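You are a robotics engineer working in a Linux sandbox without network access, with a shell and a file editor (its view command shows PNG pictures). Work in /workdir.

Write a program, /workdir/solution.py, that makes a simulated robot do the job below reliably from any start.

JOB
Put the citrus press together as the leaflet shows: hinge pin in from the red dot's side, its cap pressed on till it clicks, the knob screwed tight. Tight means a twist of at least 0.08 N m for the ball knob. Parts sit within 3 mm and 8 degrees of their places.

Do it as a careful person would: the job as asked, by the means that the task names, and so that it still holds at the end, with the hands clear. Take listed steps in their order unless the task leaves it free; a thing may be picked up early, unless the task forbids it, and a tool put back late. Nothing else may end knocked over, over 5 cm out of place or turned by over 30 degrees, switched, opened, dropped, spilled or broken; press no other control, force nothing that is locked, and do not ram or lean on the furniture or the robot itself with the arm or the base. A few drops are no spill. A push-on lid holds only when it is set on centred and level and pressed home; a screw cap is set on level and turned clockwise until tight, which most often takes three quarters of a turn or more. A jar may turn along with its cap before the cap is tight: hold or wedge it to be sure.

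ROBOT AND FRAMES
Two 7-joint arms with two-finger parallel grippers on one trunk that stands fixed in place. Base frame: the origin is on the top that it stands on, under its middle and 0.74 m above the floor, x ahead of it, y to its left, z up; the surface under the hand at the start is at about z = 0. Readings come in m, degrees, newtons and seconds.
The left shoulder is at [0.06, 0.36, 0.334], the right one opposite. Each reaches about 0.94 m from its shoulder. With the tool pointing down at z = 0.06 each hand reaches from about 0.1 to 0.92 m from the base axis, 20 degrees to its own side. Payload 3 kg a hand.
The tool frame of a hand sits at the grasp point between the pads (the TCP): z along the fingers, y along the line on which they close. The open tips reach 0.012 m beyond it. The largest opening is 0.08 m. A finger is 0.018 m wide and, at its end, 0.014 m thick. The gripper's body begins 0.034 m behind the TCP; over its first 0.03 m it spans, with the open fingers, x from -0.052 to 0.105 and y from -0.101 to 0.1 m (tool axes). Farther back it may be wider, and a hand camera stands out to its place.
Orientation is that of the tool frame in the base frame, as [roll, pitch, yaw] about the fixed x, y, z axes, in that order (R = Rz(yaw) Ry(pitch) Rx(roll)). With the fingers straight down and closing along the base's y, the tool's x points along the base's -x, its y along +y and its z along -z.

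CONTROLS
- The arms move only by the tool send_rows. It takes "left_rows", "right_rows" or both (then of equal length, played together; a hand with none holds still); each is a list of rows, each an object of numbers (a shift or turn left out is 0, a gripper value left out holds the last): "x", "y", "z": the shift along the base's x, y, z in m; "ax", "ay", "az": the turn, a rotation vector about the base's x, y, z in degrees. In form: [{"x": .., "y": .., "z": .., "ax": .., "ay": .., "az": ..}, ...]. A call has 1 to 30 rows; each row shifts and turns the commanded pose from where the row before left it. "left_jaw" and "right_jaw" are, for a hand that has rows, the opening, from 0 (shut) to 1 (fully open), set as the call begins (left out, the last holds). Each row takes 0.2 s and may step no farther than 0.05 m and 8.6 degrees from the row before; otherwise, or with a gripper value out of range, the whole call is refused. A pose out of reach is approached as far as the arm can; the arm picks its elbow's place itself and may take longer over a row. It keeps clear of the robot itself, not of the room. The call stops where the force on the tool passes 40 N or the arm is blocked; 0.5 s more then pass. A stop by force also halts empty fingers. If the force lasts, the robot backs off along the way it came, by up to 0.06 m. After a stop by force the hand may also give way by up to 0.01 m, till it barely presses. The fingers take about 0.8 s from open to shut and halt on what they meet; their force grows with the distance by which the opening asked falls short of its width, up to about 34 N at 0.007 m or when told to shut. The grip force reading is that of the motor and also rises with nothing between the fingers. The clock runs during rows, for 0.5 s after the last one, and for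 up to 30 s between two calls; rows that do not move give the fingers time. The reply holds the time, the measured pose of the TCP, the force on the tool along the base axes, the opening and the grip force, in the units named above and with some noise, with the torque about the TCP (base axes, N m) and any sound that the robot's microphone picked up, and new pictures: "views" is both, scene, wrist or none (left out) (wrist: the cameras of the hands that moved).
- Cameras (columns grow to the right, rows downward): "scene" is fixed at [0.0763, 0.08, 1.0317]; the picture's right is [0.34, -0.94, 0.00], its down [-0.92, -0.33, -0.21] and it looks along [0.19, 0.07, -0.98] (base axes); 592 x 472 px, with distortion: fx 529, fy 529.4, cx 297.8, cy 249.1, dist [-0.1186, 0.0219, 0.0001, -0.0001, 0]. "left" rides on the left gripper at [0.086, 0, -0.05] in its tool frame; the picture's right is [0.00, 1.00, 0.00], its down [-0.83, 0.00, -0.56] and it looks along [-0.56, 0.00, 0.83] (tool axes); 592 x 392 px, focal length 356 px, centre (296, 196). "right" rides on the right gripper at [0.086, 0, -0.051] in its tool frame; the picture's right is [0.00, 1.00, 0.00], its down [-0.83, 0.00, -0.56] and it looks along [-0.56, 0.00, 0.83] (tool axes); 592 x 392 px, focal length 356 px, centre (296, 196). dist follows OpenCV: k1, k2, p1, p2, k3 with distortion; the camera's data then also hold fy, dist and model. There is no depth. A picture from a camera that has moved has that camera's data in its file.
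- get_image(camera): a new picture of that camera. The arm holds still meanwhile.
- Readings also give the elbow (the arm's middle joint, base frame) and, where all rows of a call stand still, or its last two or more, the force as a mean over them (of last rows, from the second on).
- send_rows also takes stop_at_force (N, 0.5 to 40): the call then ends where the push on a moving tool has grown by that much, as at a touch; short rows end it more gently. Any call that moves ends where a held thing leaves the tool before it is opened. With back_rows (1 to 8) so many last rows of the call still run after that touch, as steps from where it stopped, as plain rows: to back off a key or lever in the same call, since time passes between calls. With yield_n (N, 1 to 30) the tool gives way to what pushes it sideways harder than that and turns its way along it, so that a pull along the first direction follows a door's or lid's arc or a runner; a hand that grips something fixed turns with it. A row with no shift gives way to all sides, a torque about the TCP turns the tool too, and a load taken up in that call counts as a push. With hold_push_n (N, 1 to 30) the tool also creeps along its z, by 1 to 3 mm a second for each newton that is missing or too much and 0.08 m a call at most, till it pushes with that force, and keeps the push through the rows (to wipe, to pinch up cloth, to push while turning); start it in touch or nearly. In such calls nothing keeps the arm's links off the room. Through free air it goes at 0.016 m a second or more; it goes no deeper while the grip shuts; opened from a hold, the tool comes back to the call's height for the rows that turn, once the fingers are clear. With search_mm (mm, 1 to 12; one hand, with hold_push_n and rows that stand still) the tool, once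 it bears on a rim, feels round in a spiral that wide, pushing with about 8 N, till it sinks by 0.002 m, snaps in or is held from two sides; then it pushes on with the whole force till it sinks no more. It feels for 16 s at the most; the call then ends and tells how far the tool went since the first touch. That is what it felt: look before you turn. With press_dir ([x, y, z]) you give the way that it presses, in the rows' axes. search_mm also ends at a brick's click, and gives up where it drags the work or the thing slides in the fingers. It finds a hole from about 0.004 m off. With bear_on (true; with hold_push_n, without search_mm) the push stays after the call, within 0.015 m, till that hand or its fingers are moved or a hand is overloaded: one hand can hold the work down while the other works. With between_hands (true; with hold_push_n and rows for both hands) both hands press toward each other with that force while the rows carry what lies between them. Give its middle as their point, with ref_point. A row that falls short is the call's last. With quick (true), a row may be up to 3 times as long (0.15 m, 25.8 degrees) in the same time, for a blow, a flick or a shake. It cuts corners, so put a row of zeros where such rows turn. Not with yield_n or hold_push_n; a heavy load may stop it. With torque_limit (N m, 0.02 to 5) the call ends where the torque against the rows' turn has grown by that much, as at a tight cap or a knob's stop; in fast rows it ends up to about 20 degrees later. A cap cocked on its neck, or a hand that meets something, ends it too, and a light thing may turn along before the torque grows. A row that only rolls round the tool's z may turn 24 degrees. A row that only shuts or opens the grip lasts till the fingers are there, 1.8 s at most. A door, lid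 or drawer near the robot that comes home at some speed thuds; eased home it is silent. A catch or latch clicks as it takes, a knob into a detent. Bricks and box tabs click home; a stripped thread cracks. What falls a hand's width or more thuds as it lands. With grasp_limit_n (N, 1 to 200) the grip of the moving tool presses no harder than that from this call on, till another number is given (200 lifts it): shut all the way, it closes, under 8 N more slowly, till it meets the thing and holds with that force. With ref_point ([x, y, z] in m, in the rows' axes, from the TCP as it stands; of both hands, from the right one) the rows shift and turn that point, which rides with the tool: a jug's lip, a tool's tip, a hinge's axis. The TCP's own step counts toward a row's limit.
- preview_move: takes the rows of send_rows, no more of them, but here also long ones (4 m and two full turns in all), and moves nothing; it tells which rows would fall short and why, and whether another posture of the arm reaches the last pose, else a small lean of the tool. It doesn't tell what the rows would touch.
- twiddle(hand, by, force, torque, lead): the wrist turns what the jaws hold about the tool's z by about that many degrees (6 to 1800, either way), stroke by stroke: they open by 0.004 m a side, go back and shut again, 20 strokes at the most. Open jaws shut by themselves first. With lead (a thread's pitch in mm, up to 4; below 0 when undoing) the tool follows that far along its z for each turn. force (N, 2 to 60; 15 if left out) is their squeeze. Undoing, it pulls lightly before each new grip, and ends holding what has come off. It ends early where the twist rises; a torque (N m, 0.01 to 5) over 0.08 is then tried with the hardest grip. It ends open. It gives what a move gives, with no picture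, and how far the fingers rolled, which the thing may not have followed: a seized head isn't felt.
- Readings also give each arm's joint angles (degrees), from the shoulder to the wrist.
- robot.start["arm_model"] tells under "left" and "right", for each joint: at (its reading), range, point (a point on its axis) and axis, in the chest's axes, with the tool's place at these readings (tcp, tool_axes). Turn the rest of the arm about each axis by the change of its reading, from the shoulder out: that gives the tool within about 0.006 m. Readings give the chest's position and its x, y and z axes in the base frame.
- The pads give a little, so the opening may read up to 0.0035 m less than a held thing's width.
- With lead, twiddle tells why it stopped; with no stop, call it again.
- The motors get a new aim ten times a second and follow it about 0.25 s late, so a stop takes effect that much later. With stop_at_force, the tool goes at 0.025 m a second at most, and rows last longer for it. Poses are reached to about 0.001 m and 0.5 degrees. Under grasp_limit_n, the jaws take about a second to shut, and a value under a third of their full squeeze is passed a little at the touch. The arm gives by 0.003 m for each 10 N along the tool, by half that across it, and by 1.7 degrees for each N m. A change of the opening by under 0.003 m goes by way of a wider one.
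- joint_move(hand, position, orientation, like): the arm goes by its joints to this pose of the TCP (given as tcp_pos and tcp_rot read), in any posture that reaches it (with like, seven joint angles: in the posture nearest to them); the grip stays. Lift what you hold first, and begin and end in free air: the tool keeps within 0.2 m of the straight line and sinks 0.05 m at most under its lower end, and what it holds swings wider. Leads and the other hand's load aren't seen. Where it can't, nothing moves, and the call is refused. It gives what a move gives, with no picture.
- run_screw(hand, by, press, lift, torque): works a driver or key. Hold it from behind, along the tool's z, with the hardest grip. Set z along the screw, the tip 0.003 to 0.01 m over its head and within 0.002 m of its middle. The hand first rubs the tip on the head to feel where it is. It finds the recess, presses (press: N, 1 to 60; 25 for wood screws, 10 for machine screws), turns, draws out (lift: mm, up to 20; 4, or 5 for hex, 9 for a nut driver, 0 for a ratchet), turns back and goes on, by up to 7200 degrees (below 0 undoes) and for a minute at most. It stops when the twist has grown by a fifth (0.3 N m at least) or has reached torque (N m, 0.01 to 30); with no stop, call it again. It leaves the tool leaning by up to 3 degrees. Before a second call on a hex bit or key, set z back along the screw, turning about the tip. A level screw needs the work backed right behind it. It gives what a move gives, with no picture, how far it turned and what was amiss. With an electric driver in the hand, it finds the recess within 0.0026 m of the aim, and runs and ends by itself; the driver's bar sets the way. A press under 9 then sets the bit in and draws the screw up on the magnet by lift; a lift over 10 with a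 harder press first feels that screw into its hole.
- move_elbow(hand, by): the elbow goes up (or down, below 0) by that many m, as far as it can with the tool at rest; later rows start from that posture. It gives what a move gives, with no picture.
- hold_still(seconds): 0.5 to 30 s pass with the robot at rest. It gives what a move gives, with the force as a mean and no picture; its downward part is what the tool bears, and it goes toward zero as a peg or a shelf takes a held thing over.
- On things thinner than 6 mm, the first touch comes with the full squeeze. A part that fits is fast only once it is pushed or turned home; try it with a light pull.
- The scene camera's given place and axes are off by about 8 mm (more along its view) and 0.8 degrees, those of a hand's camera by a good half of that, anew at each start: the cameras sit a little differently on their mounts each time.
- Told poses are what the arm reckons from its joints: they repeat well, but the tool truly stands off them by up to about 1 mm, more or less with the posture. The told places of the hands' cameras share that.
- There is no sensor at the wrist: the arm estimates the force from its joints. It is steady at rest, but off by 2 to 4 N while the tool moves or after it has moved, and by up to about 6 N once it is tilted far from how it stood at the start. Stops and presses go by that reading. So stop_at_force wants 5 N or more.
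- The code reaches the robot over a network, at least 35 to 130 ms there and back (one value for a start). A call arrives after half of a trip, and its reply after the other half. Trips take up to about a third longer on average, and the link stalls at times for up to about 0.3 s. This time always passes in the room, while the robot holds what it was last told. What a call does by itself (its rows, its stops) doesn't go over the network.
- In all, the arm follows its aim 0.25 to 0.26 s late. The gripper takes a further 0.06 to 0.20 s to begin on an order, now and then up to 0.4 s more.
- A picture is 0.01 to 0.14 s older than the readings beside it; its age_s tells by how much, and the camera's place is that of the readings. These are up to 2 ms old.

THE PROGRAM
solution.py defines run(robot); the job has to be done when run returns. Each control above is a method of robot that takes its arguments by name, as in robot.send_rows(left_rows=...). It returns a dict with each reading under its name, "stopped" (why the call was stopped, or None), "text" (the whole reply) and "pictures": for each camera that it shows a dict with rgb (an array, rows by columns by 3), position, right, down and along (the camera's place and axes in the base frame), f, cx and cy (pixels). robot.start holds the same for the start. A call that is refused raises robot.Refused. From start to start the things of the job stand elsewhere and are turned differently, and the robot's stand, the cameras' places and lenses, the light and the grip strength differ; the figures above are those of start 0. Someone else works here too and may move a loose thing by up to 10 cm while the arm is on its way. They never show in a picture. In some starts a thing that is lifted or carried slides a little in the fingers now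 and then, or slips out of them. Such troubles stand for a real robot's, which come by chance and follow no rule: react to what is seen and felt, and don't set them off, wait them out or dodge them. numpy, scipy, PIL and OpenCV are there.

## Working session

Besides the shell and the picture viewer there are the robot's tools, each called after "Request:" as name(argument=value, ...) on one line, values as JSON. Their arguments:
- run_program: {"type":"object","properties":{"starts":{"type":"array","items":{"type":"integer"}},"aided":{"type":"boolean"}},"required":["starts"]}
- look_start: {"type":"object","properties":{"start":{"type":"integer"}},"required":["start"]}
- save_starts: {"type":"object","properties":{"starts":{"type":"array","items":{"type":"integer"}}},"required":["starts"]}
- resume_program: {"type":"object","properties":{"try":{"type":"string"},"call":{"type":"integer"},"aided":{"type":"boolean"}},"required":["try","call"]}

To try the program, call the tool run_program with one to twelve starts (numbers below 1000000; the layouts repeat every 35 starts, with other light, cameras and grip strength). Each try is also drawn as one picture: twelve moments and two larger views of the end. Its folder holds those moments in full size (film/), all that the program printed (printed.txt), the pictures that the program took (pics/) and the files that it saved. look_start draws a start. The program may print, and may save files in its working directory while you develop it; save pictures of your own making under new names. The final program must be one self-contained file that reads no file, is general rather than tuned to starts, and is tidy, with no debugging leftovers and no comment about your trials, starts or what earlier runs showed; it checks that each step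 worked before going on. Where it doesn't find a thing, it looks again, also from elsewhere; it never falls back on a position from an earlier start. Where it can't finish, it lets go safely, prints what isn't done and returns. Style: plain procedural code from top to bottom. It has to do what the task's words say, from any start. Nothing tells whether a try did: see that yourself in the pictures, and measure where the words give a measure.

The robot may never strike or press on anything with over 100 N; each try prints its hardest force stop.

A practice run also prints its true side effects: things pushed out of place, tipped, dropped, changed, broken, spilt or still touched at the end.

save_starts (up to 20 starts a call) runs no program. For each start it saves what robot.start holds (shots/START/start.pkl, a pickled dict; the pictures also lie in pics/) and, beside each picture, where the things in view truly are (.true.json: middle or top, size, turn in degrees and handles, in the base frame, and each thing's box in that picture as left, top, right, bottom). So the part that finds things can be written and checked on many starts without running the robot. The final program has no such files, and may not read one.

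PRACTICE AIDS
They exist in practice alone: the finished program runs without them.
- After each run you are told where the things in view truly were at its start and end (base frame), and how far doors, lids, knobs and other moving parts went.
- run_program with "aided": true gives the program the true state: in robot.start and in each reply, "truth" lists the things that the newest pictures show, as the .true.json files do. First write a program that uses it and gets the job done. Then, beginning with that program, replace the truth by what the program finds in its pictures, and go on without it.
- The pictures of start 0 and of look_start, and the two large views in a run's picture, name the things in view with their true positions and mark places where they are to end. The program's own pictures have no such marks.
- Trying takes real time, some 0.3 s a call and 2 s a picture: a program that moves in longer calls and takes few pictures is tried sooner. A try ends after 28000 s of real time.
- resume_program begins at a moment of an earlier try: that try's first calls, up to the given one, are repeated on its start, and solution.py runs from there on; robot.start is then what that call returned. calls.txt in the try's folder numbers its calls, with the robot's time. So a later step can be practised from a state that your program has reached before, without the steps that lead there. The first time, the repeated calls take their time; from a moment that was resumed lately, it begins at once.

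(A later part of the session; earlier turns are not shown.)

```bash
cd /workdir/dev && ls -la . src && cat build.py && cat src/a_head.py src/b_shapes.py
```

```text
.:
total 3712
drwxr-xr-x 4 agent agent    4096 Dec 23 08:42 .
drwxr-xr-x 7 agent agent    4096 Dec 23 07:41 ..
-rw-r--r-- 1 agent agent    9644 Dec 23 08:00 X1.pkl
drwxr-xr-x 2 agent agent    4096 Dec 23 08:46 __pycache__
-rw-r--r-- 1 agent agent    1821 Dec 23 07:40 base.py
-rw-r--r-- 1 agent agent     363 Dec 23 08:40 build.py
-rw-r--r-- 1 agent agent    3738 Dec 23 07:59 bundle.py
-rw-r--r-- 1 agent agent     574 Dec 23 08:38 devtools.py
-rw-r--r-- 1 agent agent     977 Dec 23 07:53 explore.py
-rw-r--r-- 1 agent agent    1137 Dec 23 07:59 fit0.py
-rw-r--r-- 1 agent agent     987 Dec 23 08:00 fit1.py
-rw-r--r-- 1 agent agent    2415 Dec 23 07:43 kin.py
-rw-r--r-- 1 agent agent    1242 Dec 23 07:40 layouts.py
-rw-r--r-- 1 agent agent 1053454 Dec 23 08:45 m1.png
-rw-r--r-- 1 agent agent 2560860 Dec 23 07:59 m2.png
-rw-r--r-- 1 agent agent     772 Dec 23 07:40 montage.py
-rw-r--r-- 1 agent agent    1129 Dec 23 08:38 offline.py
-rw-r--r-- 1 agent agent    3535 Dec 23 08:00 shapes.py
-rw-r--r-- 1 agent agent    1407 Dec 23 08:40 showfit.py
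-rw-r--r-- 1 agent agent   44985 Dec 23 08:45 sol.py
drwxr-xr-x 2 agent agent    4096 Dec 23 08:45 src
-rw-r--r-- 1 agent agent     521 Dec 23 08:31 t_all.py
-rw-r--r-- 1 agent agent    1597 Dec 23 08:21 t_cup.py
-rw-r--r-- 1 agent agent     819 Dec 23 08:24 t_cup2.py
-rw-r--r-- 1 agent agent     855 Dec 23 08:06 t_fing.py
-rw-r--r-- 1 agent agent    1060 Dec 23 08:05 t_hand.py
-rw-r--r-- 1 agent agent    1639 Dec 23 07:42 t_kin.py
-rw-r--r-- 1 agent agent     624 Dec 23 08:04 t_reach.py
-rw-r--r-- 1 agent agent    1191 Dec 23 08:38 t_why.py
-rw-r--r-- 1 agent agent    5577 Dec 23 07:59 vis.py
-rw-r--r-- 1 agent agent    2502 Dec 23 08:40 w_common.py
-rw-r--r-- 1 agent agent     893 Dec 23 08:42 w_probe.py
-rw-r--r-- 1 agent agent     259 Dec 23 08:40 w_survey.py

src:
total 80
drwxr-xr-x 2 agent agent  4096 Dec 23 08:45 .
drwxr-xr-x 4 agent agent  4096 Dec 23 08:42 ..
-rw-r--r-- 1 agent agent  1762 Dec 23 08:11 a_head.py
-rw-r--r-- 1 agent agent  5265 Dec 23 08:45 b_shapes.py
-rw-r--r-- 1 agent agent  4118 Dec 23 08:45 c_kin.py
-rw-r--r-- 1 agent agent 10037 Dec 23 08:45 d_plan.py
-rw-r--r-- 1 agent agent  5536 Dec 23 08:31 e_grasps.py
-rw-r--r-- 1 agent agent  4318 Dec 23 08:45 f_move.py
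-rw-r--r-- 1 agent agent  9597 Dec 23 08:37 g_fit.py
-rw-r--r-- 1 agent agent  3483 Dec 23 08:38 h_see.py
-rw-r--r-- 1 agent agent   524 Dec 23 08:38 i_find.py
-rw-r--r-- 1 agent agent   339 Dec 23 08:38 z_run.py
import glob,sys
src='\n'.join(open(f).read().rstrip('\n')+'\n' for f in sorted(glob.glob('/workdir/dev/src/*.py')))
open('/workdir/dev/sol.py','w').write(src)
if len(sys.argv)>1:
    extra='' if sys.argv[1]=='final' else '\n\n'+open('/workdir/dev/w_common.py').read()+open('/workdir/dev/'+sys.argv[1]).read()
    open('/workdir/solution.py','w').write(src+extra)
"""Puts the citrus press together: cup, funnel, reamer, lever, hinge pin, pin cap, ball knob.

Lengths are in mm and angles in degrees; a pose is a 4 x 4 matrix. The stand's frame has x toward
the red dot, y toward the column and z up.
"""
import cv2
import numpy as np
from scipy.spatial.transform import Rotation

job = {}


class Trouble(Exception):
    """A step did not go as it should."""


# ---------------------------------------------------------------- poses

def pose(position=(0, 0, 0), axes=np.eye(3)):
    T = np.eye(4)
    T[:3, :3], T[:3, 3] = axes, position
    return T


def shift(x=0, y=0, z=0):
    return pose((x, y, z))


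def spin(x=0, y=0, z=0):
    return pose(axes=Rotation.from_rotvec([x, y, z], degrees=True).as_matrix())


def flat(x, y, yaw=0, z=0):
    return shift(x, y, z) @ spin(z=yaw)


def inv(T):
    return pose(-T[:3, 3] @ T[:3, :3], T[:3, :3].T)


def apply(T, points):
    return np.asarray(points, float) @ T[:3, :3].T + T[:3, 3]


def yaw_of(T):
    return np.degrees(np.arctan2(T[1, 0], T[0, 0]))


def lean_of(T):
    return np.degrees(np.arccos(np.clip(T[2, 2], -1, 1)))


def difference(A, B):
    """Shift and rotation vector, in the outer frame, that lead from A to B."""
    return B[:3, 3] - A[:3, 3], Rotation.from_matrix(B[:3, :3] @ A[:3, :3].T).as_rotvec(degrees=True)


def apart(A, B):
    return [np.linalg.norm(v) for v in difference(A, B)]


def between(A, B, share):
    step, turn = difference(A, B)
    return pose(A[:3, 3] + share * step, spin(*share * turn)[:3, :3] @ A[:3, :3])


def tool(position, heading=0, tilt=0):
    """Fingers down, camera toward the heading; a tilt leans the hand away from the camera's side."""
    return pose(position) @ spin(z=heading) @ spin(y=-tilt) @ spin(x=180)


# ---------------------------------------------------------------- shapes of the parts, for the cameras

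ALONG_X = (2, 0, 1)
ALONG_Y = (1, 2, 0)


def skin(rings):
    rings = np.array(rings, float)
    m, n = rings.shape[:2]
    a, b = [g.ravel() for g in np.meshgrid(np.arange(m - 1) * n, np.arange(n), indexing="ij")]
    c = (b + 1) % n
    faces = [np.column_stack([a + b, a + c, a + n + c]), np.column_stack([a + b, a + n + c, a + n + b])]
    return rings.reshape(-1, 3), np.vstack(faces)


def lathe(profile, sides=48, at=(0, 0, 0), axes=(0, 1, 2)):
    t = np.arange(sides) * 2 * np.pi / sides
    circle = np.column_stack([np.cos(t), np.sin(t)])
    points, faces = skin([level(circle * max(r, 0.01), z) for r, z in profile])
    return points[:, axes] + at, faces


def level(polygon, z):
    return np.column_stack([polygon, np.full(len(polygon), z)])


def prism(polygon, low, high, axes=(0, 1, 2)):
    polygon = np.array(polygon, float)
    core = polygon * 0.001 + polygon.mean(0) * 0.999
    points, faces = skin([level(core, low), level(polygon, low), level(polygon, high), level(core, high)])
    return points[:, axes], faces


def block(x0, x1, y0, y1, z0, z1):
    return prism([(x0, y0), (x1, y0), (x1, y1), (x0, y1)], z0, z1)


def rounded(x0, x1, y0, y1, radii):
    corners = []
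    for i, (x, y, sx, sy) in enumerate([(x1, y1, 1, 1), (x0, y1, -1, 1), (x0, y0, -1, -1), (x1, y0, 1, -1)]):
        r = radii[i]
        t = (i + np.linspace(0, 1, 6 if r else 1)) * np.pi / 2
        corners.append(np.column_stack([x + r * (np.cos(t) - sx), y + r * (np.sin(t) - sy)]))
    return np.vstack(corners)


def mesh(*pieces):
    """Joins pieces, and lists the edges that can show in a picture with the two faces at each."""
    points = np.vstack([p for p, _ in pieces])
    firsts = np.cumsum([0] + [len(p) for p, _ in pieces])
    faces = np.vstack([f + first for (_, f), first in zip(pieces, firsts)])
    normals = np.cross(points[faces[:, 1]] - points[faces[:, 0]], points[faces[:, 2]] - points[faces[:, 0]])
    normals /= np.linalg.norm(normals, axis=1, keepdims=True) + 1e-30
    edges = np.sort(np.vstack([faces[:, [0, 1]], faces[:, [1, 2]], faces[:, [2, 0]]]), 1)
    order = np.lexsort(edges.T)
    edges, owner = edges[order], order % len(faces)
    k = np.flatnonzero((edges[1:] == edges[:-1]).all(1))
    edges, sides = edges[k], np.column_stack([owner[k], owner[k + 1]])
    bend = (normals[sides[:, 0]] * normals[sides[:, 1]]).sum(1)
    keep = (bend < 0.9999) & (np.linalg.norm(points[edges[:, 0]] - points[edges[:, 1]], axis=1) > 0.2)
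    return dict(points=points, faces=faces, normals=normals, edges=edges[keep], sides=sides[keep],
                crease=bend[keep] < 0.8)


RING_Y, HINGE_Y, HINGE_Z, CHEEK_X = -16, 51.6, 149, 16.5
EYE_Y, EYE_Z, DOME_Y, STUD_Y = 88.2, 43, 20.6, -83.2
CHEEK = rounded(39.8, 63.5, 142, 159.6, [9, 7, 0, 0])
BALL = [(13.6 * np.cos(t), 15.9 + 13.6 * np.sin(t)) for t in np.radians(np.linspace(-34, 90, 11))]
PAD = rounded(-5.6, 11.8, -8.8, 8.8, [5.5, 0, 0, 5.5])
MESH = {
    "stand": mesh(prism(rounded(-54.8, 54.8, -75.7, 75.7, [26] * 4), 3, 10.5),
                  block(-15.9, 15.9, 40.2, 63.2, 10.5, 142),
                  prism(CHEEK, 8.5, CHEEK_X, ALONG_X), prism(CHEEK, -CHEEK_X, -8.5, ALONG_X),
                  lathe([(32.8, 91.7), (39.7, 91.7), (39.7, 99.5), (33.2, 99.5), (32.8, 91.71)], at=(0, RING_Y, 0)),
                  block(-11, 11, 23, 40.2, 88, 98.7)),
    "cup": mesh(lathe([(0, 0), (26.5, 0), (28.2, 61.5), (25.1, 61.5), (23.5, 3), (0, 3)])),
    "funnel": mesh(lathe([(12.8, 0), (14, 0), (31.8, 9.8), (31.8, 18), (38, 18), (38, 32), (35.2, 32), (35.2, 21),
                          (29, 21), (29, 12.2), (12.81, 0.5), (12.8, 0.01)]),
                   block(37.5, 63.8, -6.9, 6.9, 22, 30.8)),
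    "reamer": mesh(lathe([(0, 0), (34.6, 0), (34.6, 2.8), (20, 2.8), (20, 10), (18.8, 17), (15.1, 24), (9.2, 30),
                          (3.7, 34), (0, 36)])),
    "lever": mesh(block(-7.8, 7.8, -94.3, 83, 36.7, 48.8),
                  lathe([(0, -8), (6.4, -8), (6.4, 8), (0, 8)], 24, (0, EYE_Y, EYE_Z), ALONG_X),
                  lathe([(0, 0), (28.4, 0), (28.4, 14), (25.5, 23), (21, 30), (14.5, 36.7)], at=(0, DOME_Y, 0)),
                  lathe([(2.7, 48.8), (2.7, 61.7), (0, 61.7)], 16, (0, STUD_Y, 0))),
    "pin": mesh(lathe([(0, -27), (2, -27), (3, -25), (3, 15), (8, 15), (8, 26.8), (0, 26.8)], 32, axes=ALONG_X)),
    "cap": mesh(lathe([(0, -6.7), (7.8, -6.7), (7.8, 6.7), (3.6, 6.7), (3.6, -2), (0, -2)], 32, axes=ALONG_X)),
    "knob": mesh(lathe([(0, 0), (9.3, 0), (9.3, 5.8)] + BALL, 32)),
    "rest": mesh(block(-55, 55, -25, 25, 0, 7.2)),
    "pad": mesh(prism(PAD, 0, 9, ALONG_Y)),
    "finger": mesh(block(-10, 10, -0.5, 15.5, -6.5, 12.5),
                   prism([(-0.5, -6.5), (9, -24), (28, -24), (15.5, -2)], -10.5, 10.5, ALONG_X),
                   block(-11.5, 11.5, 9, 28, -40, -24)),
}
PLACE = {
    "cup": flat(0, RING_Y, 0, 10.7),
    "funnel": flat(0, RING_Y, 180, 81.5),
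    "reamer": flat(0, RING_Y, 0, 102.5),
    "lever": shift(0, HINGE_Y - EYE_Y, HINGE_Z - EYE_Z),
    "pin": shift(CHEEK_X - 15, HINGE_Y, HINGE_Z),
    "cap": shift(-CHEEK_X - 7, HINGE_Y, HINGE_Z),
    "knob": shift(0, HINGE_Y - EYE_Y + STUD_Y, HINGE_Z + 6),
}
```

```bash
cd /workdir/dev && cat src/c_kin.py src/d_plan.py
```

```text
# ---------------------------------------------------------------- the arms

SIDE = {"left": 1, "right": -1}
OTHER = {"left": "right", "right": "left"}
LINKS = [(0, 333, 0), (0, 0, -90), (0, 316, 90), (82.5, 0, 90), (-82.5, 384, -90), (0, 0, 90), (88, 0, 90)]
WRIST_TO_TCP = 207
LOW = np.array([-164, -99, -164, 6, -164, -33, -209.0])
HIGH = np.array([164, 99, 164, 174, 164, 179, 119.0])
PARK = {"left": np.array([-78, -5, 0, 108, 0, 77, 0.0]), "right": np.array([-35, -22, 0, 122, 0, 80, 0.0])}
# Balls that cover an arm: joint frame, middle in that frame, radius.
ARM_BALLS = [(1, (0, 0, 55), 68), (1, (0, 0, -55), 68), (2, (0, 0, -210), 62), (2, (0, 0, -140), 60),
             (2, (0, 0, -70), 62), (3, (0, 0, 55), 62), (3, (0, 0, -55), 62), (3, (-60, 70, 0), 58),
             (4, (0, 0, -270), 60), (4, (0, 10, -210), 58), (4, (0, 70, -140), 42), (4, (0, 85, -70), 42),
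             (4, (0, 75, 0), 52), (5, (0, 0, 0), 56), (5, (45, 0, 0), 48), (6, (0, 0, -35), 50), (6, (0, 0, 20), 48)]
BALL_RADII = np.array([r for _, _, r in ARM_BALLS])


def turns(axis, angles):
    """Rotation matrices about the axis with that number; the angles are in radians."""
    i, j = (axis + 1) % 3, (axis + 2) % 3
    M = np.zeros(np.shape(angles) + (3, 3))
    M[..., axis, axis] = 1
    M[..., i, i] = M[..., j, j] = np.cos(angles)
    M[..., j, i] = np.sin(angles)
    M[..., i, j] = -M[..., j, i]
    return M


def joint_frames(hand, joints):
    """Origins and axes of the seven joints and of the tool, for each row of joint readings."""
    joints, s = np.atleast_2d(joints), -SIDE[hand]
    q = np.radians(joints * [s, 1, s, -1, s, -1, s] + [0, 0, 0, 0, 0, 180, 180])
    axes, origin, frames = np.tile(np.eye(3), (len(q), 1, 1)), np.array([60, -360 * s, 1.0]), []
    for i, (a, d, twist) in enumerate(LINKS):
        origin = origin + a * axes[:, :, 0]
        axes = axes @ turns(0, np.radians(twist))
        origin = origin + d * axes[:, :, 2]
        axes = axes @ turns(2, q[:, i])
        frames.append((origin, axes))
    return frames + [(origin + WRIST_TO_TCP * axes[:, :, 2], axes)]


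def tool_poses(hand, joints):
    return [pose(p, axes) for p, axes in zip(*joint_frames(hand, joints)[-1])]


def arm_balls(hand, joints):
    frames = joint_frames(hand, joints)
    return np.stack([frames[i][0] + frames[i][1] @ np.array(p, float) for i, p, _ in ARM_BALLS], 1)


def postures(hand, T):
    """All joint readings that reach a tool pose, with the last joint in steps of 3 degrees."""
    s, last = -SIDE[hand], np.arange(-207, 118, 3.0)
    R6 = T[:3, :3] @ turns(2, -np.radians(s * last + 180)) @ turns(0, -np.pi / 2)
    reach = np.array([60, -360 * s, 334]) - (T[:3, 3] - WRIST_TO_TCP * T[:3, 2] - 88 * R6[:, :, 0])
    upper, lower = np.hypot(82.5, 316), np.hypot(82.5, 384)
    bend = ((reach ** 2).sum(1) - upper ** 2 - lower ** 2) / (2 * upper * lower)
    q4 = -np.arccos(np.clip(bend, -1, 1)) - np.arctan2(82.5, 316) - np.arctan2(82.5, 384)
    v4 = np.array([82.5, -384, 0]) + turns(2, -q4) @ np.array([-82.5, -316, 0])
    v6 = np.einsum("nji,nj->ni", R6, reach)
    swing = v4[:, 1] / np.hypot(v6[:, 0], v6[:, 1])
    possible, found = (abs(bend) < 1) & (abs(swing) < 1), []
    for wrist in (1, -1):
        q6 = np.arctan2(v6[:, 0], v6[:, 1]) + wrist * np.arccos(np.clip(swing, -1, 1))
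        w = np.einsum("nij,nj->ni", turns(2, q6), v6)
        q5 = np.arctan2(v4[:, 0], v4[:, 2]) - np.arctan2(w[:, 0], w[:, 2])
        R3 = R6 @ turns(2, -q6) @ turns(1, -q5) @ turns(2, -q4) @ turns(0, -np.pi / 2)
        for e in (1, -1):
            q1, q3 = np.arctan2(e * R3[:, 1, 2], e * R3[:, 0, 2]), np.arctan2(e * R3[:, 2, 1], -e * R3[:, 2, 0])
            q2 = e * np.arccos(np.clip(R3[:, 2, 2], -1, 1))
            joints = (np.degrees(np.column_stack([s * q1, q2, s * q3, -q4, s * q5, np.pi - q6])) + 180) % 360 - 180
            joints = np.column_stack([joints, last])
            found.append(joints[possible & (joint_margin(joints) > 2)])
    return np.vstack(found)


def joint_margin(joints):
    return np.minimum(np.minimum(joints - LOW, HIGH - joints).min(-1), joints[..., 3] - 36)


# ---------------------------------------------------------------- room for the hand and the arm

def box(x0, x1, y0, y1, z0, z1):
    return (shift((x0 + x1) / 2, (y0 + y1) / 2, (z0 + z1) / 2),
            np.array([x1 - x0, y1 - y0, z1 - z0]) / 2, None)


def tube(x, y, inner, outer, z0, z1):
    return shift(x, y, (z0 + z1) / 2), np.array([outer, outer, (z1 - z0) / 2]), inner


def ball(middle, radius):
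    return shift(*middle), np.full(3, radius), -1


def placed(T, solids):
    return [(T @ middle, half, inner) for middle, half, inner in solids]


LEAFLET_SLOPE, LEAFLET_LENGTH = 60, 305
HULL = {
    "stand": [box(-55, 55, -76, 76, 0, 11), box(-17, 17, 39, 64, 0, 160), tube(0, RING_Y, 32, 40, 91, 100),
              box(-11, 11, 22, 40, 88, 99)],
    "cup": [tube(0, 0, 0, 28, 0, 62)],
    "funnel": [tube(0, 0, 0, 38, 0, 32), box(36, 64, -7, 7, 22, 31)],
    "reamer": [tube(0, 0, 0, 35, 0, 3), tube(0, 0, 0, 20, 0, 24), tube(0, 0, 0, 12, 0, 36)],
    "lever": [box(-8, 8, -95, 95, 36, 50), tube(0, DOME_Y, 0, 28, 0, 30), tube(0, STUD_Y, 0, 3, 40, 62)],
    "pin": [box(-27, 15, -3, 3, -3, 3), box(15, 27, -8, 8, -8, 8)],
    "cap": [box(-7, 7, -8, 8, -8, 8)],
    "knob": [tube(0, 0, 0, 14, 0, 30)],
    "rest": [box(-55, 55, -25, 25, 0, 7)],
}
TABLE = box(-400, 900, -1200, 1200, -400, 0)
WALL = box(215, 400, -1200, 1200, 0, 1200)
MAST = [tube(0, 0, 0, 52, 0, 120), box(-140, 74, -30, 30, 95, 150), box(-400, 22, -22, 22, 0, 1200)]


def arm_foot(hand):
    y = 360 * SIDE[hand]
    return [tube(60, y, 0, 68, 0, 330), box(-100, 60, y - 98, y + 98, 0, 120), tube(60, y, 0, 98, 0, 25)]


def arm_hull(hand, joints):
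    balls = [ball(middle, radius) for middle, radius in zip(arm_balls(hand, joints)[0], BALL_RADII)]
    return arm_foot(hand) + balls + placed(tool_poses(hand, joints)[0], [box(-55, 110, -102, 102, -165, 12)])


def leaflet_hull(T):
    """A leaflet on its easel with the wall behind it. Its frame lies in the middle of its lower edge."""
    board = placed(spin(y=-LEAFLET_SLOPE), [box(0, LEAFLET_LENGTH, -212, 212, -70, 2)])
    return placed(T, board + [box(100, 230, -212, 212, 0, 150)]) + placed(shift(T[0, 3]), [WALL])


def obstacles(without=()):
    solids = [TABLE] + MAST + job["clutter"]
    for name, T in job["at"].items():
        if name not in without:
            solids += placed(T, HULL[name])
    return solids


def clearance(points, solids, enough=60):
    """Distance of each point from the nearest solid, as far as it is under `enough`."""
    flat_points = points.reshape(-1, 3)
    least = np.full(len(flat_points), float(enough))
    low, high = flat_points.min(0) - enough, flat_points.max(0) + enough
    for T, half, inner in solids:
        span = abs(T[:3, :3]) @ half
        if (T[:3, 3] + span < low).any() or (T[:3, 3] - span > high).any():
            continue
        x, y, z = abs((flat_points - T[:3, 3]) @ T[:3, :3]).T
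        if inner == -1:
            least = np.minimum(least, np.maximum(np.sqrt(x * x + y * y + z * z) - half[0], -1))
            continue
        if inner is None:
            a, b = x - half[0], y - half[1]
        else:
            r = np.hypot(x, y)
            a, b = r - half[0], inner - r if inner else -1 - r
        c = z - half[2]
        outside = np.sqrt(np.maximum(a, 0) ** 2 + np.maximum(b, 0) ** 2 + np.maximum(c, 0) ** 2)
        least = np.minimum(least, np.where(outside > 0, outside, -1))
    return least.reshape(points.shape[:-1])


def cloud(solids, spacing=9):
    """Points on the outside of solids."""
    points = []
    for T, half, inner in solids:
        grid = np.stack(np.meshgrid(*[np.linspace(-1, 1, int(2 * h / spacing) + 2) for h in half]), -1).reshape(-1, 3)
        grid = grid[abs(grid).max(1) == 1]
        if inner is not None:
            grid[:, :2] *= (abs(grid[:, :2]).max(1) / (np.hypot(grid[:, 0], grid[:, 1]) + 1e-9))[:, None]
        points.append(apply(T, grid * half))
    return np.vstack(points)


FINGER = cloud([box(-9, 9, 0, 14, -6, 12), box(-9, 9, 6, 17, -13, -6), box(-9, 9, 9, 21, -21, -13),
                box(-10, 10, 11, 26, -34, -23)], 7)
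GRIPPER = np.vstack([
    cloud([box(-20, 20, -102, 102, -103, -34), box(-53, -20, -18, 18, -80, -39)], 11),
    cloud(placed(shift(92, 0, -64) @ spin(y=-34), [box(-14, 14, -14, 14, -14, 14)])
          + placed(shift(30, 0, -95) @ spin(y=-24), [box(0, 55, -4, 4, -4, 4)]), 11),
    cloud([tube(0, 0, 0, 45, -165, -105), box(-8, 8, -104, -45, -126, -103)]
          + placed(spin(z=135), [box(40, 88, -22, 22, -146, -108)]), 20)])


def hand_points(gap):
    finger = FINGER + [0, gap / 2, 0]
    return np.vstack([finger, finger * [1, -1, 1], GRIPPER])


def room_along(path, points, solids, enough=30):
    poses = path[:1]
    for A, B in zip(path, path[1:]):
        n = int(max(apart(A, B)[0] / 20, apart(A, B)[1] / 8)) + 1
        poses += [between(A, B, (i + 1) / n) for i in range(n)]
    return clearance(np.stack([apply(T, points) for T in poses]), solids, enough).min()


def arm_room(hand, joints, solids):
    """How far each posture keeps the arm from the solids, from its own foot and from itself."""
    balls = arm_balls(hand, joints)
    room = (clearance(balls[:, 2:], solids, 130) - BALL_RADII[2:]).min(1)
    room = np.minimum(room, (clearance(balls[:, 10:], arm_foot(hand), 130) - BALL_RADII[10:]).min(1))
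    folded = np.linalg.norm(balls[:, 11:, None] - balls[:, None, :3], axis=3) - BALL_RADII[11:, None] - BALL_RADII[:3]
    return np.minimum(room, folded.min((1, 2)) + 15)


def squeeze_cost(room, least, ample):
    """Nothing for ample room, more and more toward the least room that will do, endless under it."""
    return np.where(room < least, np.inf, np.maximum((ample - room) / (ample - least), 0) ** 2)


def posture_cost(hand, joints, solids):
    elbow_height = joint_frames(hand, joints)[3][0][:, 2]
    return (4 * squeeze_cost(joint_margin(joints), 4, 20) + 3 * squeeze_cost(arm_room(hand, joints, solids), 8, 50)
            + (660 - elbow_height) / 250 + (joints[:, 2] / 130) ** 2 + (joints[:, 4] / 150) ** 2)


def follow(hand, path, solids, bound=np.inf):
    """Cost of the arm's best way along tool poses, and its posture at the first of them."""
    first = joints = postures(hand, path[0])[::2]
    cost = posture_cost(hand, joints, solids) if len(joints) else np.zeros(0)
    for T in path[1:]:
        options, good = postures(hand, T), cost < bound
        if not len(options) or not good.any():
            return np.inf, None
        first, joints, cost = first[good], joints[good], cost[good]
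        nearest = options[((joints[:, None] - options) ** 2).sum(2).argmin(1)]
        jump, joints = abs(nearest - joints).max(1), nearest
        cost = np.maximum(cost, posture_cost(hand, joints, solids) + 3 * squeeze_cost(60 - jump, 15, 35))
    return (cost.min(), first[cost.argmin()]) if len(first) else (np.inf, None)


def choose(hand, options, gap, without, bound=np.inf):
    """The cheapest option. Each has a `path` of tool poses and a `cost`, and may name a `load` of points."""
    idle, points, best = arm_hull(OTHER[hand], PARK[OTHER[hand]]), hand_points(gap), None
    solids = obstacles(without) + idle
    for option in options:
        if "hand_cost" not in option and option["cost"] < bound:
            option["hand_cost"] = 4 * squeeze_cost(room_along(option["path"], points, obstacles(without)), 2, 16)
            if "load" in option and option["hand_cost"] < np.inf:
                room = room_along(option["path"], option["load"], obstacles(without + job["mounted"])[1:])
                option["hand_cost"] += 2 * squeeze_cost(room, 3, 16)
    for option in sorted(options, key=lambda o: o["cost"] + o.get("hand_cost", np.inf)):
        cost = option["cost"] + option.get("hand_cost", np.inf)
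        if cost + 0.3 >= bound:
            break
        cost += 3 * squeeze_cost(room_along(option["path"], points, idle + arm_foot(hand), 50), 8, 45)
        if cost < bound:
            arm_cost, joints = follow(hand, option["path"], solids, bound - cost)
            if cost + arm_cost < bound:
                bound = cost + arm_cost
                best = dict(option, cost=bound, joints=joints, hand=hand)
    return best


def route(hand, start, goal, points, solids):
    """Postures that lead from one to another with the arm, and the points that ride on the tool, in free air."""
    def room(joints):
        origin, axes = joint_frames(hand, joints)[-1]
        riding = origin[:, None] + points @ axes.transpose(0, 2, 1)
        own = np.linalg.norm(riding[:, ::3, None] - arm_balls(hand, joints)[:, None, :5], axis=3) - BALL_RADII[:5]
        return np.min([clearance(riding, solids + arm_foot(hand), 40).min(1), own.min((1, 2)),
                       arm_room(hand, joints, solids) + 15], 0)

    ends = np.array([start, goal])
    room_at_ends = room(ends)

    def free(a, b):
        steps = np.linspace(a, b, int(abs((b - a) * [1, 1, 1, 1, 0.6, 0.6, 0.3]).max() / 2.5) + 2)
        need = np.minimum(35, (room_at_ends - 4 + 0.5 * abs(steps[:, None] - ends).max(2)).min(1))
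        return all((room(steps[i::4]) >= need[i::4]).all() for i in (2, 0, 1, 3) if len(steps) > i)

    if free(start, goal):
        return [goal]
    chance, ways = np.random.default_rng(0), ([[start]], [[goal]])
    for attempt in range(500):
        side = attempt % 2
        way = ways[side][chance.integers(len(ways[side])) if attempt > 40 else 0]
        spread = min(5 + attempt / 2, 40)
        step = chance.normal(0, spread, 7) - [0, 12 + spread / 2, 0, 0, 0, 0, 0]
        via = way[-1] + step + chance.uniform(0, 0.3) * (ends[1 - side] - way[-1])
        if joint_margin(via) < 6 or not free(way[-1], via):
            continue
        ways[side].append(way + [via])
        for other in sorted(ways[1 - side], key=lambda w: abs(w[-1] - via).sum())[:3]:
            if free(via, other[-1]):
                whole = way + [via] + other[::-1]
                return (whole[::-1] if side else whole)[1:]
    raise Trouble("no free way for the %s arm" % hand)
```

```bash
cd /workdir/dev && cat src/e_grasps.py src/f_move.py
```

```text
# ---------------------------------------------------------------- how each part is taken and put

CAMERA = pose((86, 0, -50.3), np.column_stack([(0, 1, 0), (-0.827, 0, -0.562), (-0.562, 0, 0.827)]))
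CAMERA[:3, :3] = Rotation.from_matrix(CAMERA[:3, :3]).as_matrix()
ROUND = ("cup", "reamer", "knob")
MIDDLE = {"stand": (0, 0, 70), "cup": (0, 0, 35), "funnel": (10, 0, 22), "reamer": (0, 0, 10), "lever": (0, 0, 45),
          "pin": (0, 0, 0), "cap": (0, 0, 0), "knob": (0, 0, 15)}
# The width that the fingers take hold of, and their opening before and after.
WIDTH = {"cup": 55, "funnel": 14, "reamer": 39, "lever": 15.6, "pin": 16, "cap": 15.6, "knob": 27}
OPENING = {"cup": 74, "funnel": 34, "reamer": 58, "lever": 36, "pin": 30, "cap": 30, "knob": 46}
# The way by which a part leaves its place, in the stand's frame, and how far it goes till it is free.
WAY_OUT = {"cup": (0, 0, 6), "funnel": (0, 0, 19), "reamer": (0, 0, 11), "lever": (0, 0, 17.5),
           "pin": (42, 0, 0), "cap": (-9, 0, 0), "knob": (0, 0, 13)}


def grasps(name, to_mount=True):
    """Tool poses in the part's frame, with what each is worth less than the best."""
    if name == "cup" and to_mount:
        return [(tool((-9, 0, 34), 0, 60), 0), (tool((-8, 0, 36), 0, 66), 0.3)]
    found = []
    for tilt in (0, 15, 30, 45) if name in ROUND else (0, 15, 30, 45, -15, -30):
        reach = 9 + 0.115 * abs(tilt)
        sag = 8.5 * np.cos(np.radians(tilt)) + 5.5 * np.sin(np.radians(abs(tilt))) - 8.5
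        where = {"cup": (0, 0, 52), "funnel": (42 + reach, 0, 29), "reamer": (0, 0, 24), "lever": (0, 14, 50),
                 "pin": (16 + reach, 0, 7), "cap": (6 - reach, 0, 8), "knob": (0, 0, 18)}[name]
        heading = {"funnel": 180, "lever": 90, "pin": 180}.get(name, 0)
        cost = abs(tilt - (15 if name in ("lever", "pin", "cap") else 0)) / 40
        found.append((shift(z=sag) @ tool(where, heading, tilt), cost))
        if name in ("funnel", "lever") and not to_mount:
            found.append((shift(z=sag) @ tool(where, heading + 180, -tilt), cost + 0.5))
    return found


def raised(T, by):
    return shift(z=by) @ T


def looking_at(T, point, distance, lowest):
    """A tool pose turned like T whose camera has the point in the middle, with the whole hand above `lowest`."""
    T, camera = pose(axes=T[:3, :3]), pose(axes=T[:3, :3]) @ CAMERA
    T[:3, 3] = point - camera[:3, 3] - distance * camera[:3, 2]
    return raised(T, max(0, lowest - apply(T, hand_points(0))[:, 2].min()))


def ways_to_take(name, T, grasp):
    """Paths to a part that stands on the table: a look, a pose over it and the grasp."""
    turns, options = [(np.eye(4), 0)], []
    if name in ROUND:
        turns = [(spin(z=turn), 0) for turn in range(0, 360, 15)]
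    elif name in ("pin", "cap"):
        turns += [(spin(x=roll), 0.5) for roll in (-14, 14)]
    for turn, cost in turns:
        G = T @ turn @ grasp
        look = looking_at(G, apply(T, MIDDLE[name]), 210 if name == "lever" else 160, 80)
        options.append(dict(cost=cost, turn=turn, path=[look, raised(G, 55), G]))
    return options


def ways_to_mount(name, grasp):
    """Paths that bring a held part to its place. `turn` is what its own symmetry leaves free."""
    S, options = job["at"]["stand"], []
    out = np.array(WAY_OUT[name], float)
    if name == "cup":
        turns = [(spin(z=90 + side), entry) for side in range(-90, 91, 10) for entry in (-20, 0, 20)
                 if abs(side + entry) <= 90]
    elif name in ROUND:
        turns = [(spin(z=turn), 0) for turn in range(0, 360, 15)]
    elif name in ("pin", "cap"):
        turns = [(spin(x=roll), roll) for roll in (0, -15, 15, -30, 30)]
    else:
        turns = [(np.eye(4), 0)]
    for turn, slant in turns:
        goal = PLACE[name] @ turn
        if name == "cup":
            back = (goal @ spin(z=slant))[:3, 0]
            lean = goal @ shift(-26.5) @ spin(y=-6) @ shift(26.5) @ inv(goal)
            way = [shift(*-70 * back + (0, 0, 75)) @ lean, shift(*-70 * back + out) @ lean, shift(*out) @ lean,
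                   shift(z=1)]
        elif name in ("pin", "cap"):
            way = [shift(*out + np.sign(out) * 12 + (0, 0, 55)), shift(*out + np.sign(out) * 12),
                   shift(*np.sign(out) * 9)]
        else:
            way = [shift(z=max(55, 185 - goal[2, 3])), shift(*out), shift(z=7)]
        path = [S @ step @ goal @ grasp for step in way]
        path.insert(0, raised(path[0], 100) if name == "cup" else raised(path[0], 20))
        options.append(dict(cost=abs(slant) / 50, turn=turn, slant=slant, path=path,
                            load=apply(inv(grasp), cloud(HULL[name]))))
    return options


def plan_transfer(name, sources, goals_for, to_mount, without=()):
    """The best hand and grasp with a way to take the part at one of the sources and a way to put it."""
    best, bound, without = None, np.inf, [name, *without]
    for grasp, cost in grasps(name, to_mount):
        takes = [dict(way, source=T) for T in sources for way in ways_to_take(name, T, grasp)]
        puts = goals_for(grasp)
        for hand in SIDE:
            take = choose(hand, takes, OPENING[name], without, bound - cost)
            put = take and choose(hand, puts, WIDTH[name] + 8, without + ["funnel"] * (name == "reamer" and to_mount),
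                                  bound - cost - take["cost"])
            if put:
                bound = cost + take["cost"] + put["cost"]
                best = dict(hand=hand, grasp=grasp, take=take, put=put, cost=bound)
    return best

# ---------------------------------------------------------------- moving

STILL = np.zeros((1, 6))


def call(control, **arguments):
    try:
        job["read"] = getattr(job["robot"], control)(**arguments)
    except job["robot"].Refused as refusal:
        raise Trouble("%s was refused: %s" % (control, refusal))
    return job["read"]


def reading(hand, name):
    return np.array(job["read"][hand + "_" + name], float)


def tcp(hand):
    axes = Rotation.from_euler("xyz", reading(hand, "tcp_rot"), degrees=True).as_matrix()
    return pose(1000 * reading(hand, "tcp_pos"), axes)


def gap(hand):
    return 1000 * reading(hand, "finger_gap")


def rows_along(poses, step=25):
    """Rows through the poses, rounded so that the rounding does not add up."""
    marks = [np.zeros(6)]
    for A, B in zip(poses, poses[1:]):
        leg, (length, angle) = np.concatenate(difference(A, B)), apart(A, B)
        count = int(max(length / step, angle / 7)) + 1
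        marks += [marks[-1] + leg * (i + 1) / count for i in range(count)]
    return np.diff(np.round(marks, 1), axis=0)


def send(hand, rows, **options):
    """Plays rows and tells whether they ran to their end."""
    rows = [dict(zip(("x", "y", "z", "ax", "ay", "az"), (row / [1000, 1000, 1000, 1, 1, 1]).tolist())) for row in rows]
    for first in range(0, len(rows), 30):
        if call("send_rows", **{hand + "_rows": rows[first:first + 30]}, **options)["stopped"]:
            return False
    return True


def move(hand, *poses, step=25):
    if not send(hand, rows_along([tcp(hand), *poses], step)):
        raise Trouble("the %s hand was stopped: %s" % (hand, job["read"]["stopped"]))
    if apart(tcp(hand), poses[-1])[0] > 6:
        raise Trouble("the %s hand fell short" % hand)


def feel(hand, *poses, force=5, step=4):
    """Moves slowly till something pushes back, and tells whether it got there."""
    return send(hand, rows_along([tcp(hand), *poses], step), stop_at_force=force)


def settle(hand, T, away, within=0.25):
    """Brings the tool exactly to a pose. The joints stick on short ways, so each try comes anew from `away`."""
    hop = np.concatenate([away, np.zeros(3)])
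    for _ in range(6):
        step, turn = difference(tcp(hand), T)
        if np.linalg.norm(np.cross(step, away)) < within * np.linalg.norm(away) and apart(tcp(hand), T)[0] < 0.8 \
                and np.linalg.norm(turn) < 0.4:
            return
        send(hand, np.round([hop + np.concatenate([step, turn]), np.zeros(6), -hop, np.zeros(6)], 1))


def jaws(hand, opening, force=200):
    send(hand, np.repeat(STILL, 2, 0), grasp_limit_n=force, **{hand + "_jaw": float(np.clip(opening / 80, 0, 1))})


def swing(hand, T, posture):
    """Takes the arm by its joints to a tool pose in a given posture."""
    points = hand_points(gap(hand))[::2]
    if job["held"]:
        points = np.vstack([points, apply(job["in_hand"], cloud(HULL[job["held"]], 12))])
    other = OTHER[hand]
    solids = obstacles([job["held"]]) + arm_hull(other, reading(other, "joint angles"))
    last = reading(hand, "joint angles")
    for via in route(hand, last, posture, points, solids):
        hops = int(abs((via - last) / [50, 35, 50, 40, 70, 60, 150]).max()) + 1
        for joints in np.linspace(last, via, hops + 1)[1:]:
            goal = T if np.allclose(joints, posture) else tool_poses(hand, joints)[0]
            orientation = Rotation.from_matrix(goal[:3, :3]).as_euler("xyz", degrees=True)
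            call("joint_move", hand=hand, position=(goal[:3, 3] / 1000).tolist(), orientation=orientation.tolist(),
                 like=joints.tolist())
            if job["read"]["stopped"]:
                raise Trouble("the %s arm was stopped: %s" % (hand, job["read"]["stopped"]))
        last = via


def visit(hand, poses):
    """Takes the hand to whichever of the poses suits the arm best."""
    options = [dict(cost=cost, path=[T]) for T, cost in poses]
    best = choose(hand, options, 80, [job["held"]])
    if best:
        swing(hand, best["path"][0], best["joints"])
    return best is not None


def park(hand):
    if abs(reading(hand, "joint angles") - PARK[hand]).max() > 5:
        swing(hand, tool_poses(hand, PARK[hand])[0], PARK[hand])


def set_out(hand, way):
    park(OTHER[hand])
    swing(hand, way["path"][0], way["joints"])
```

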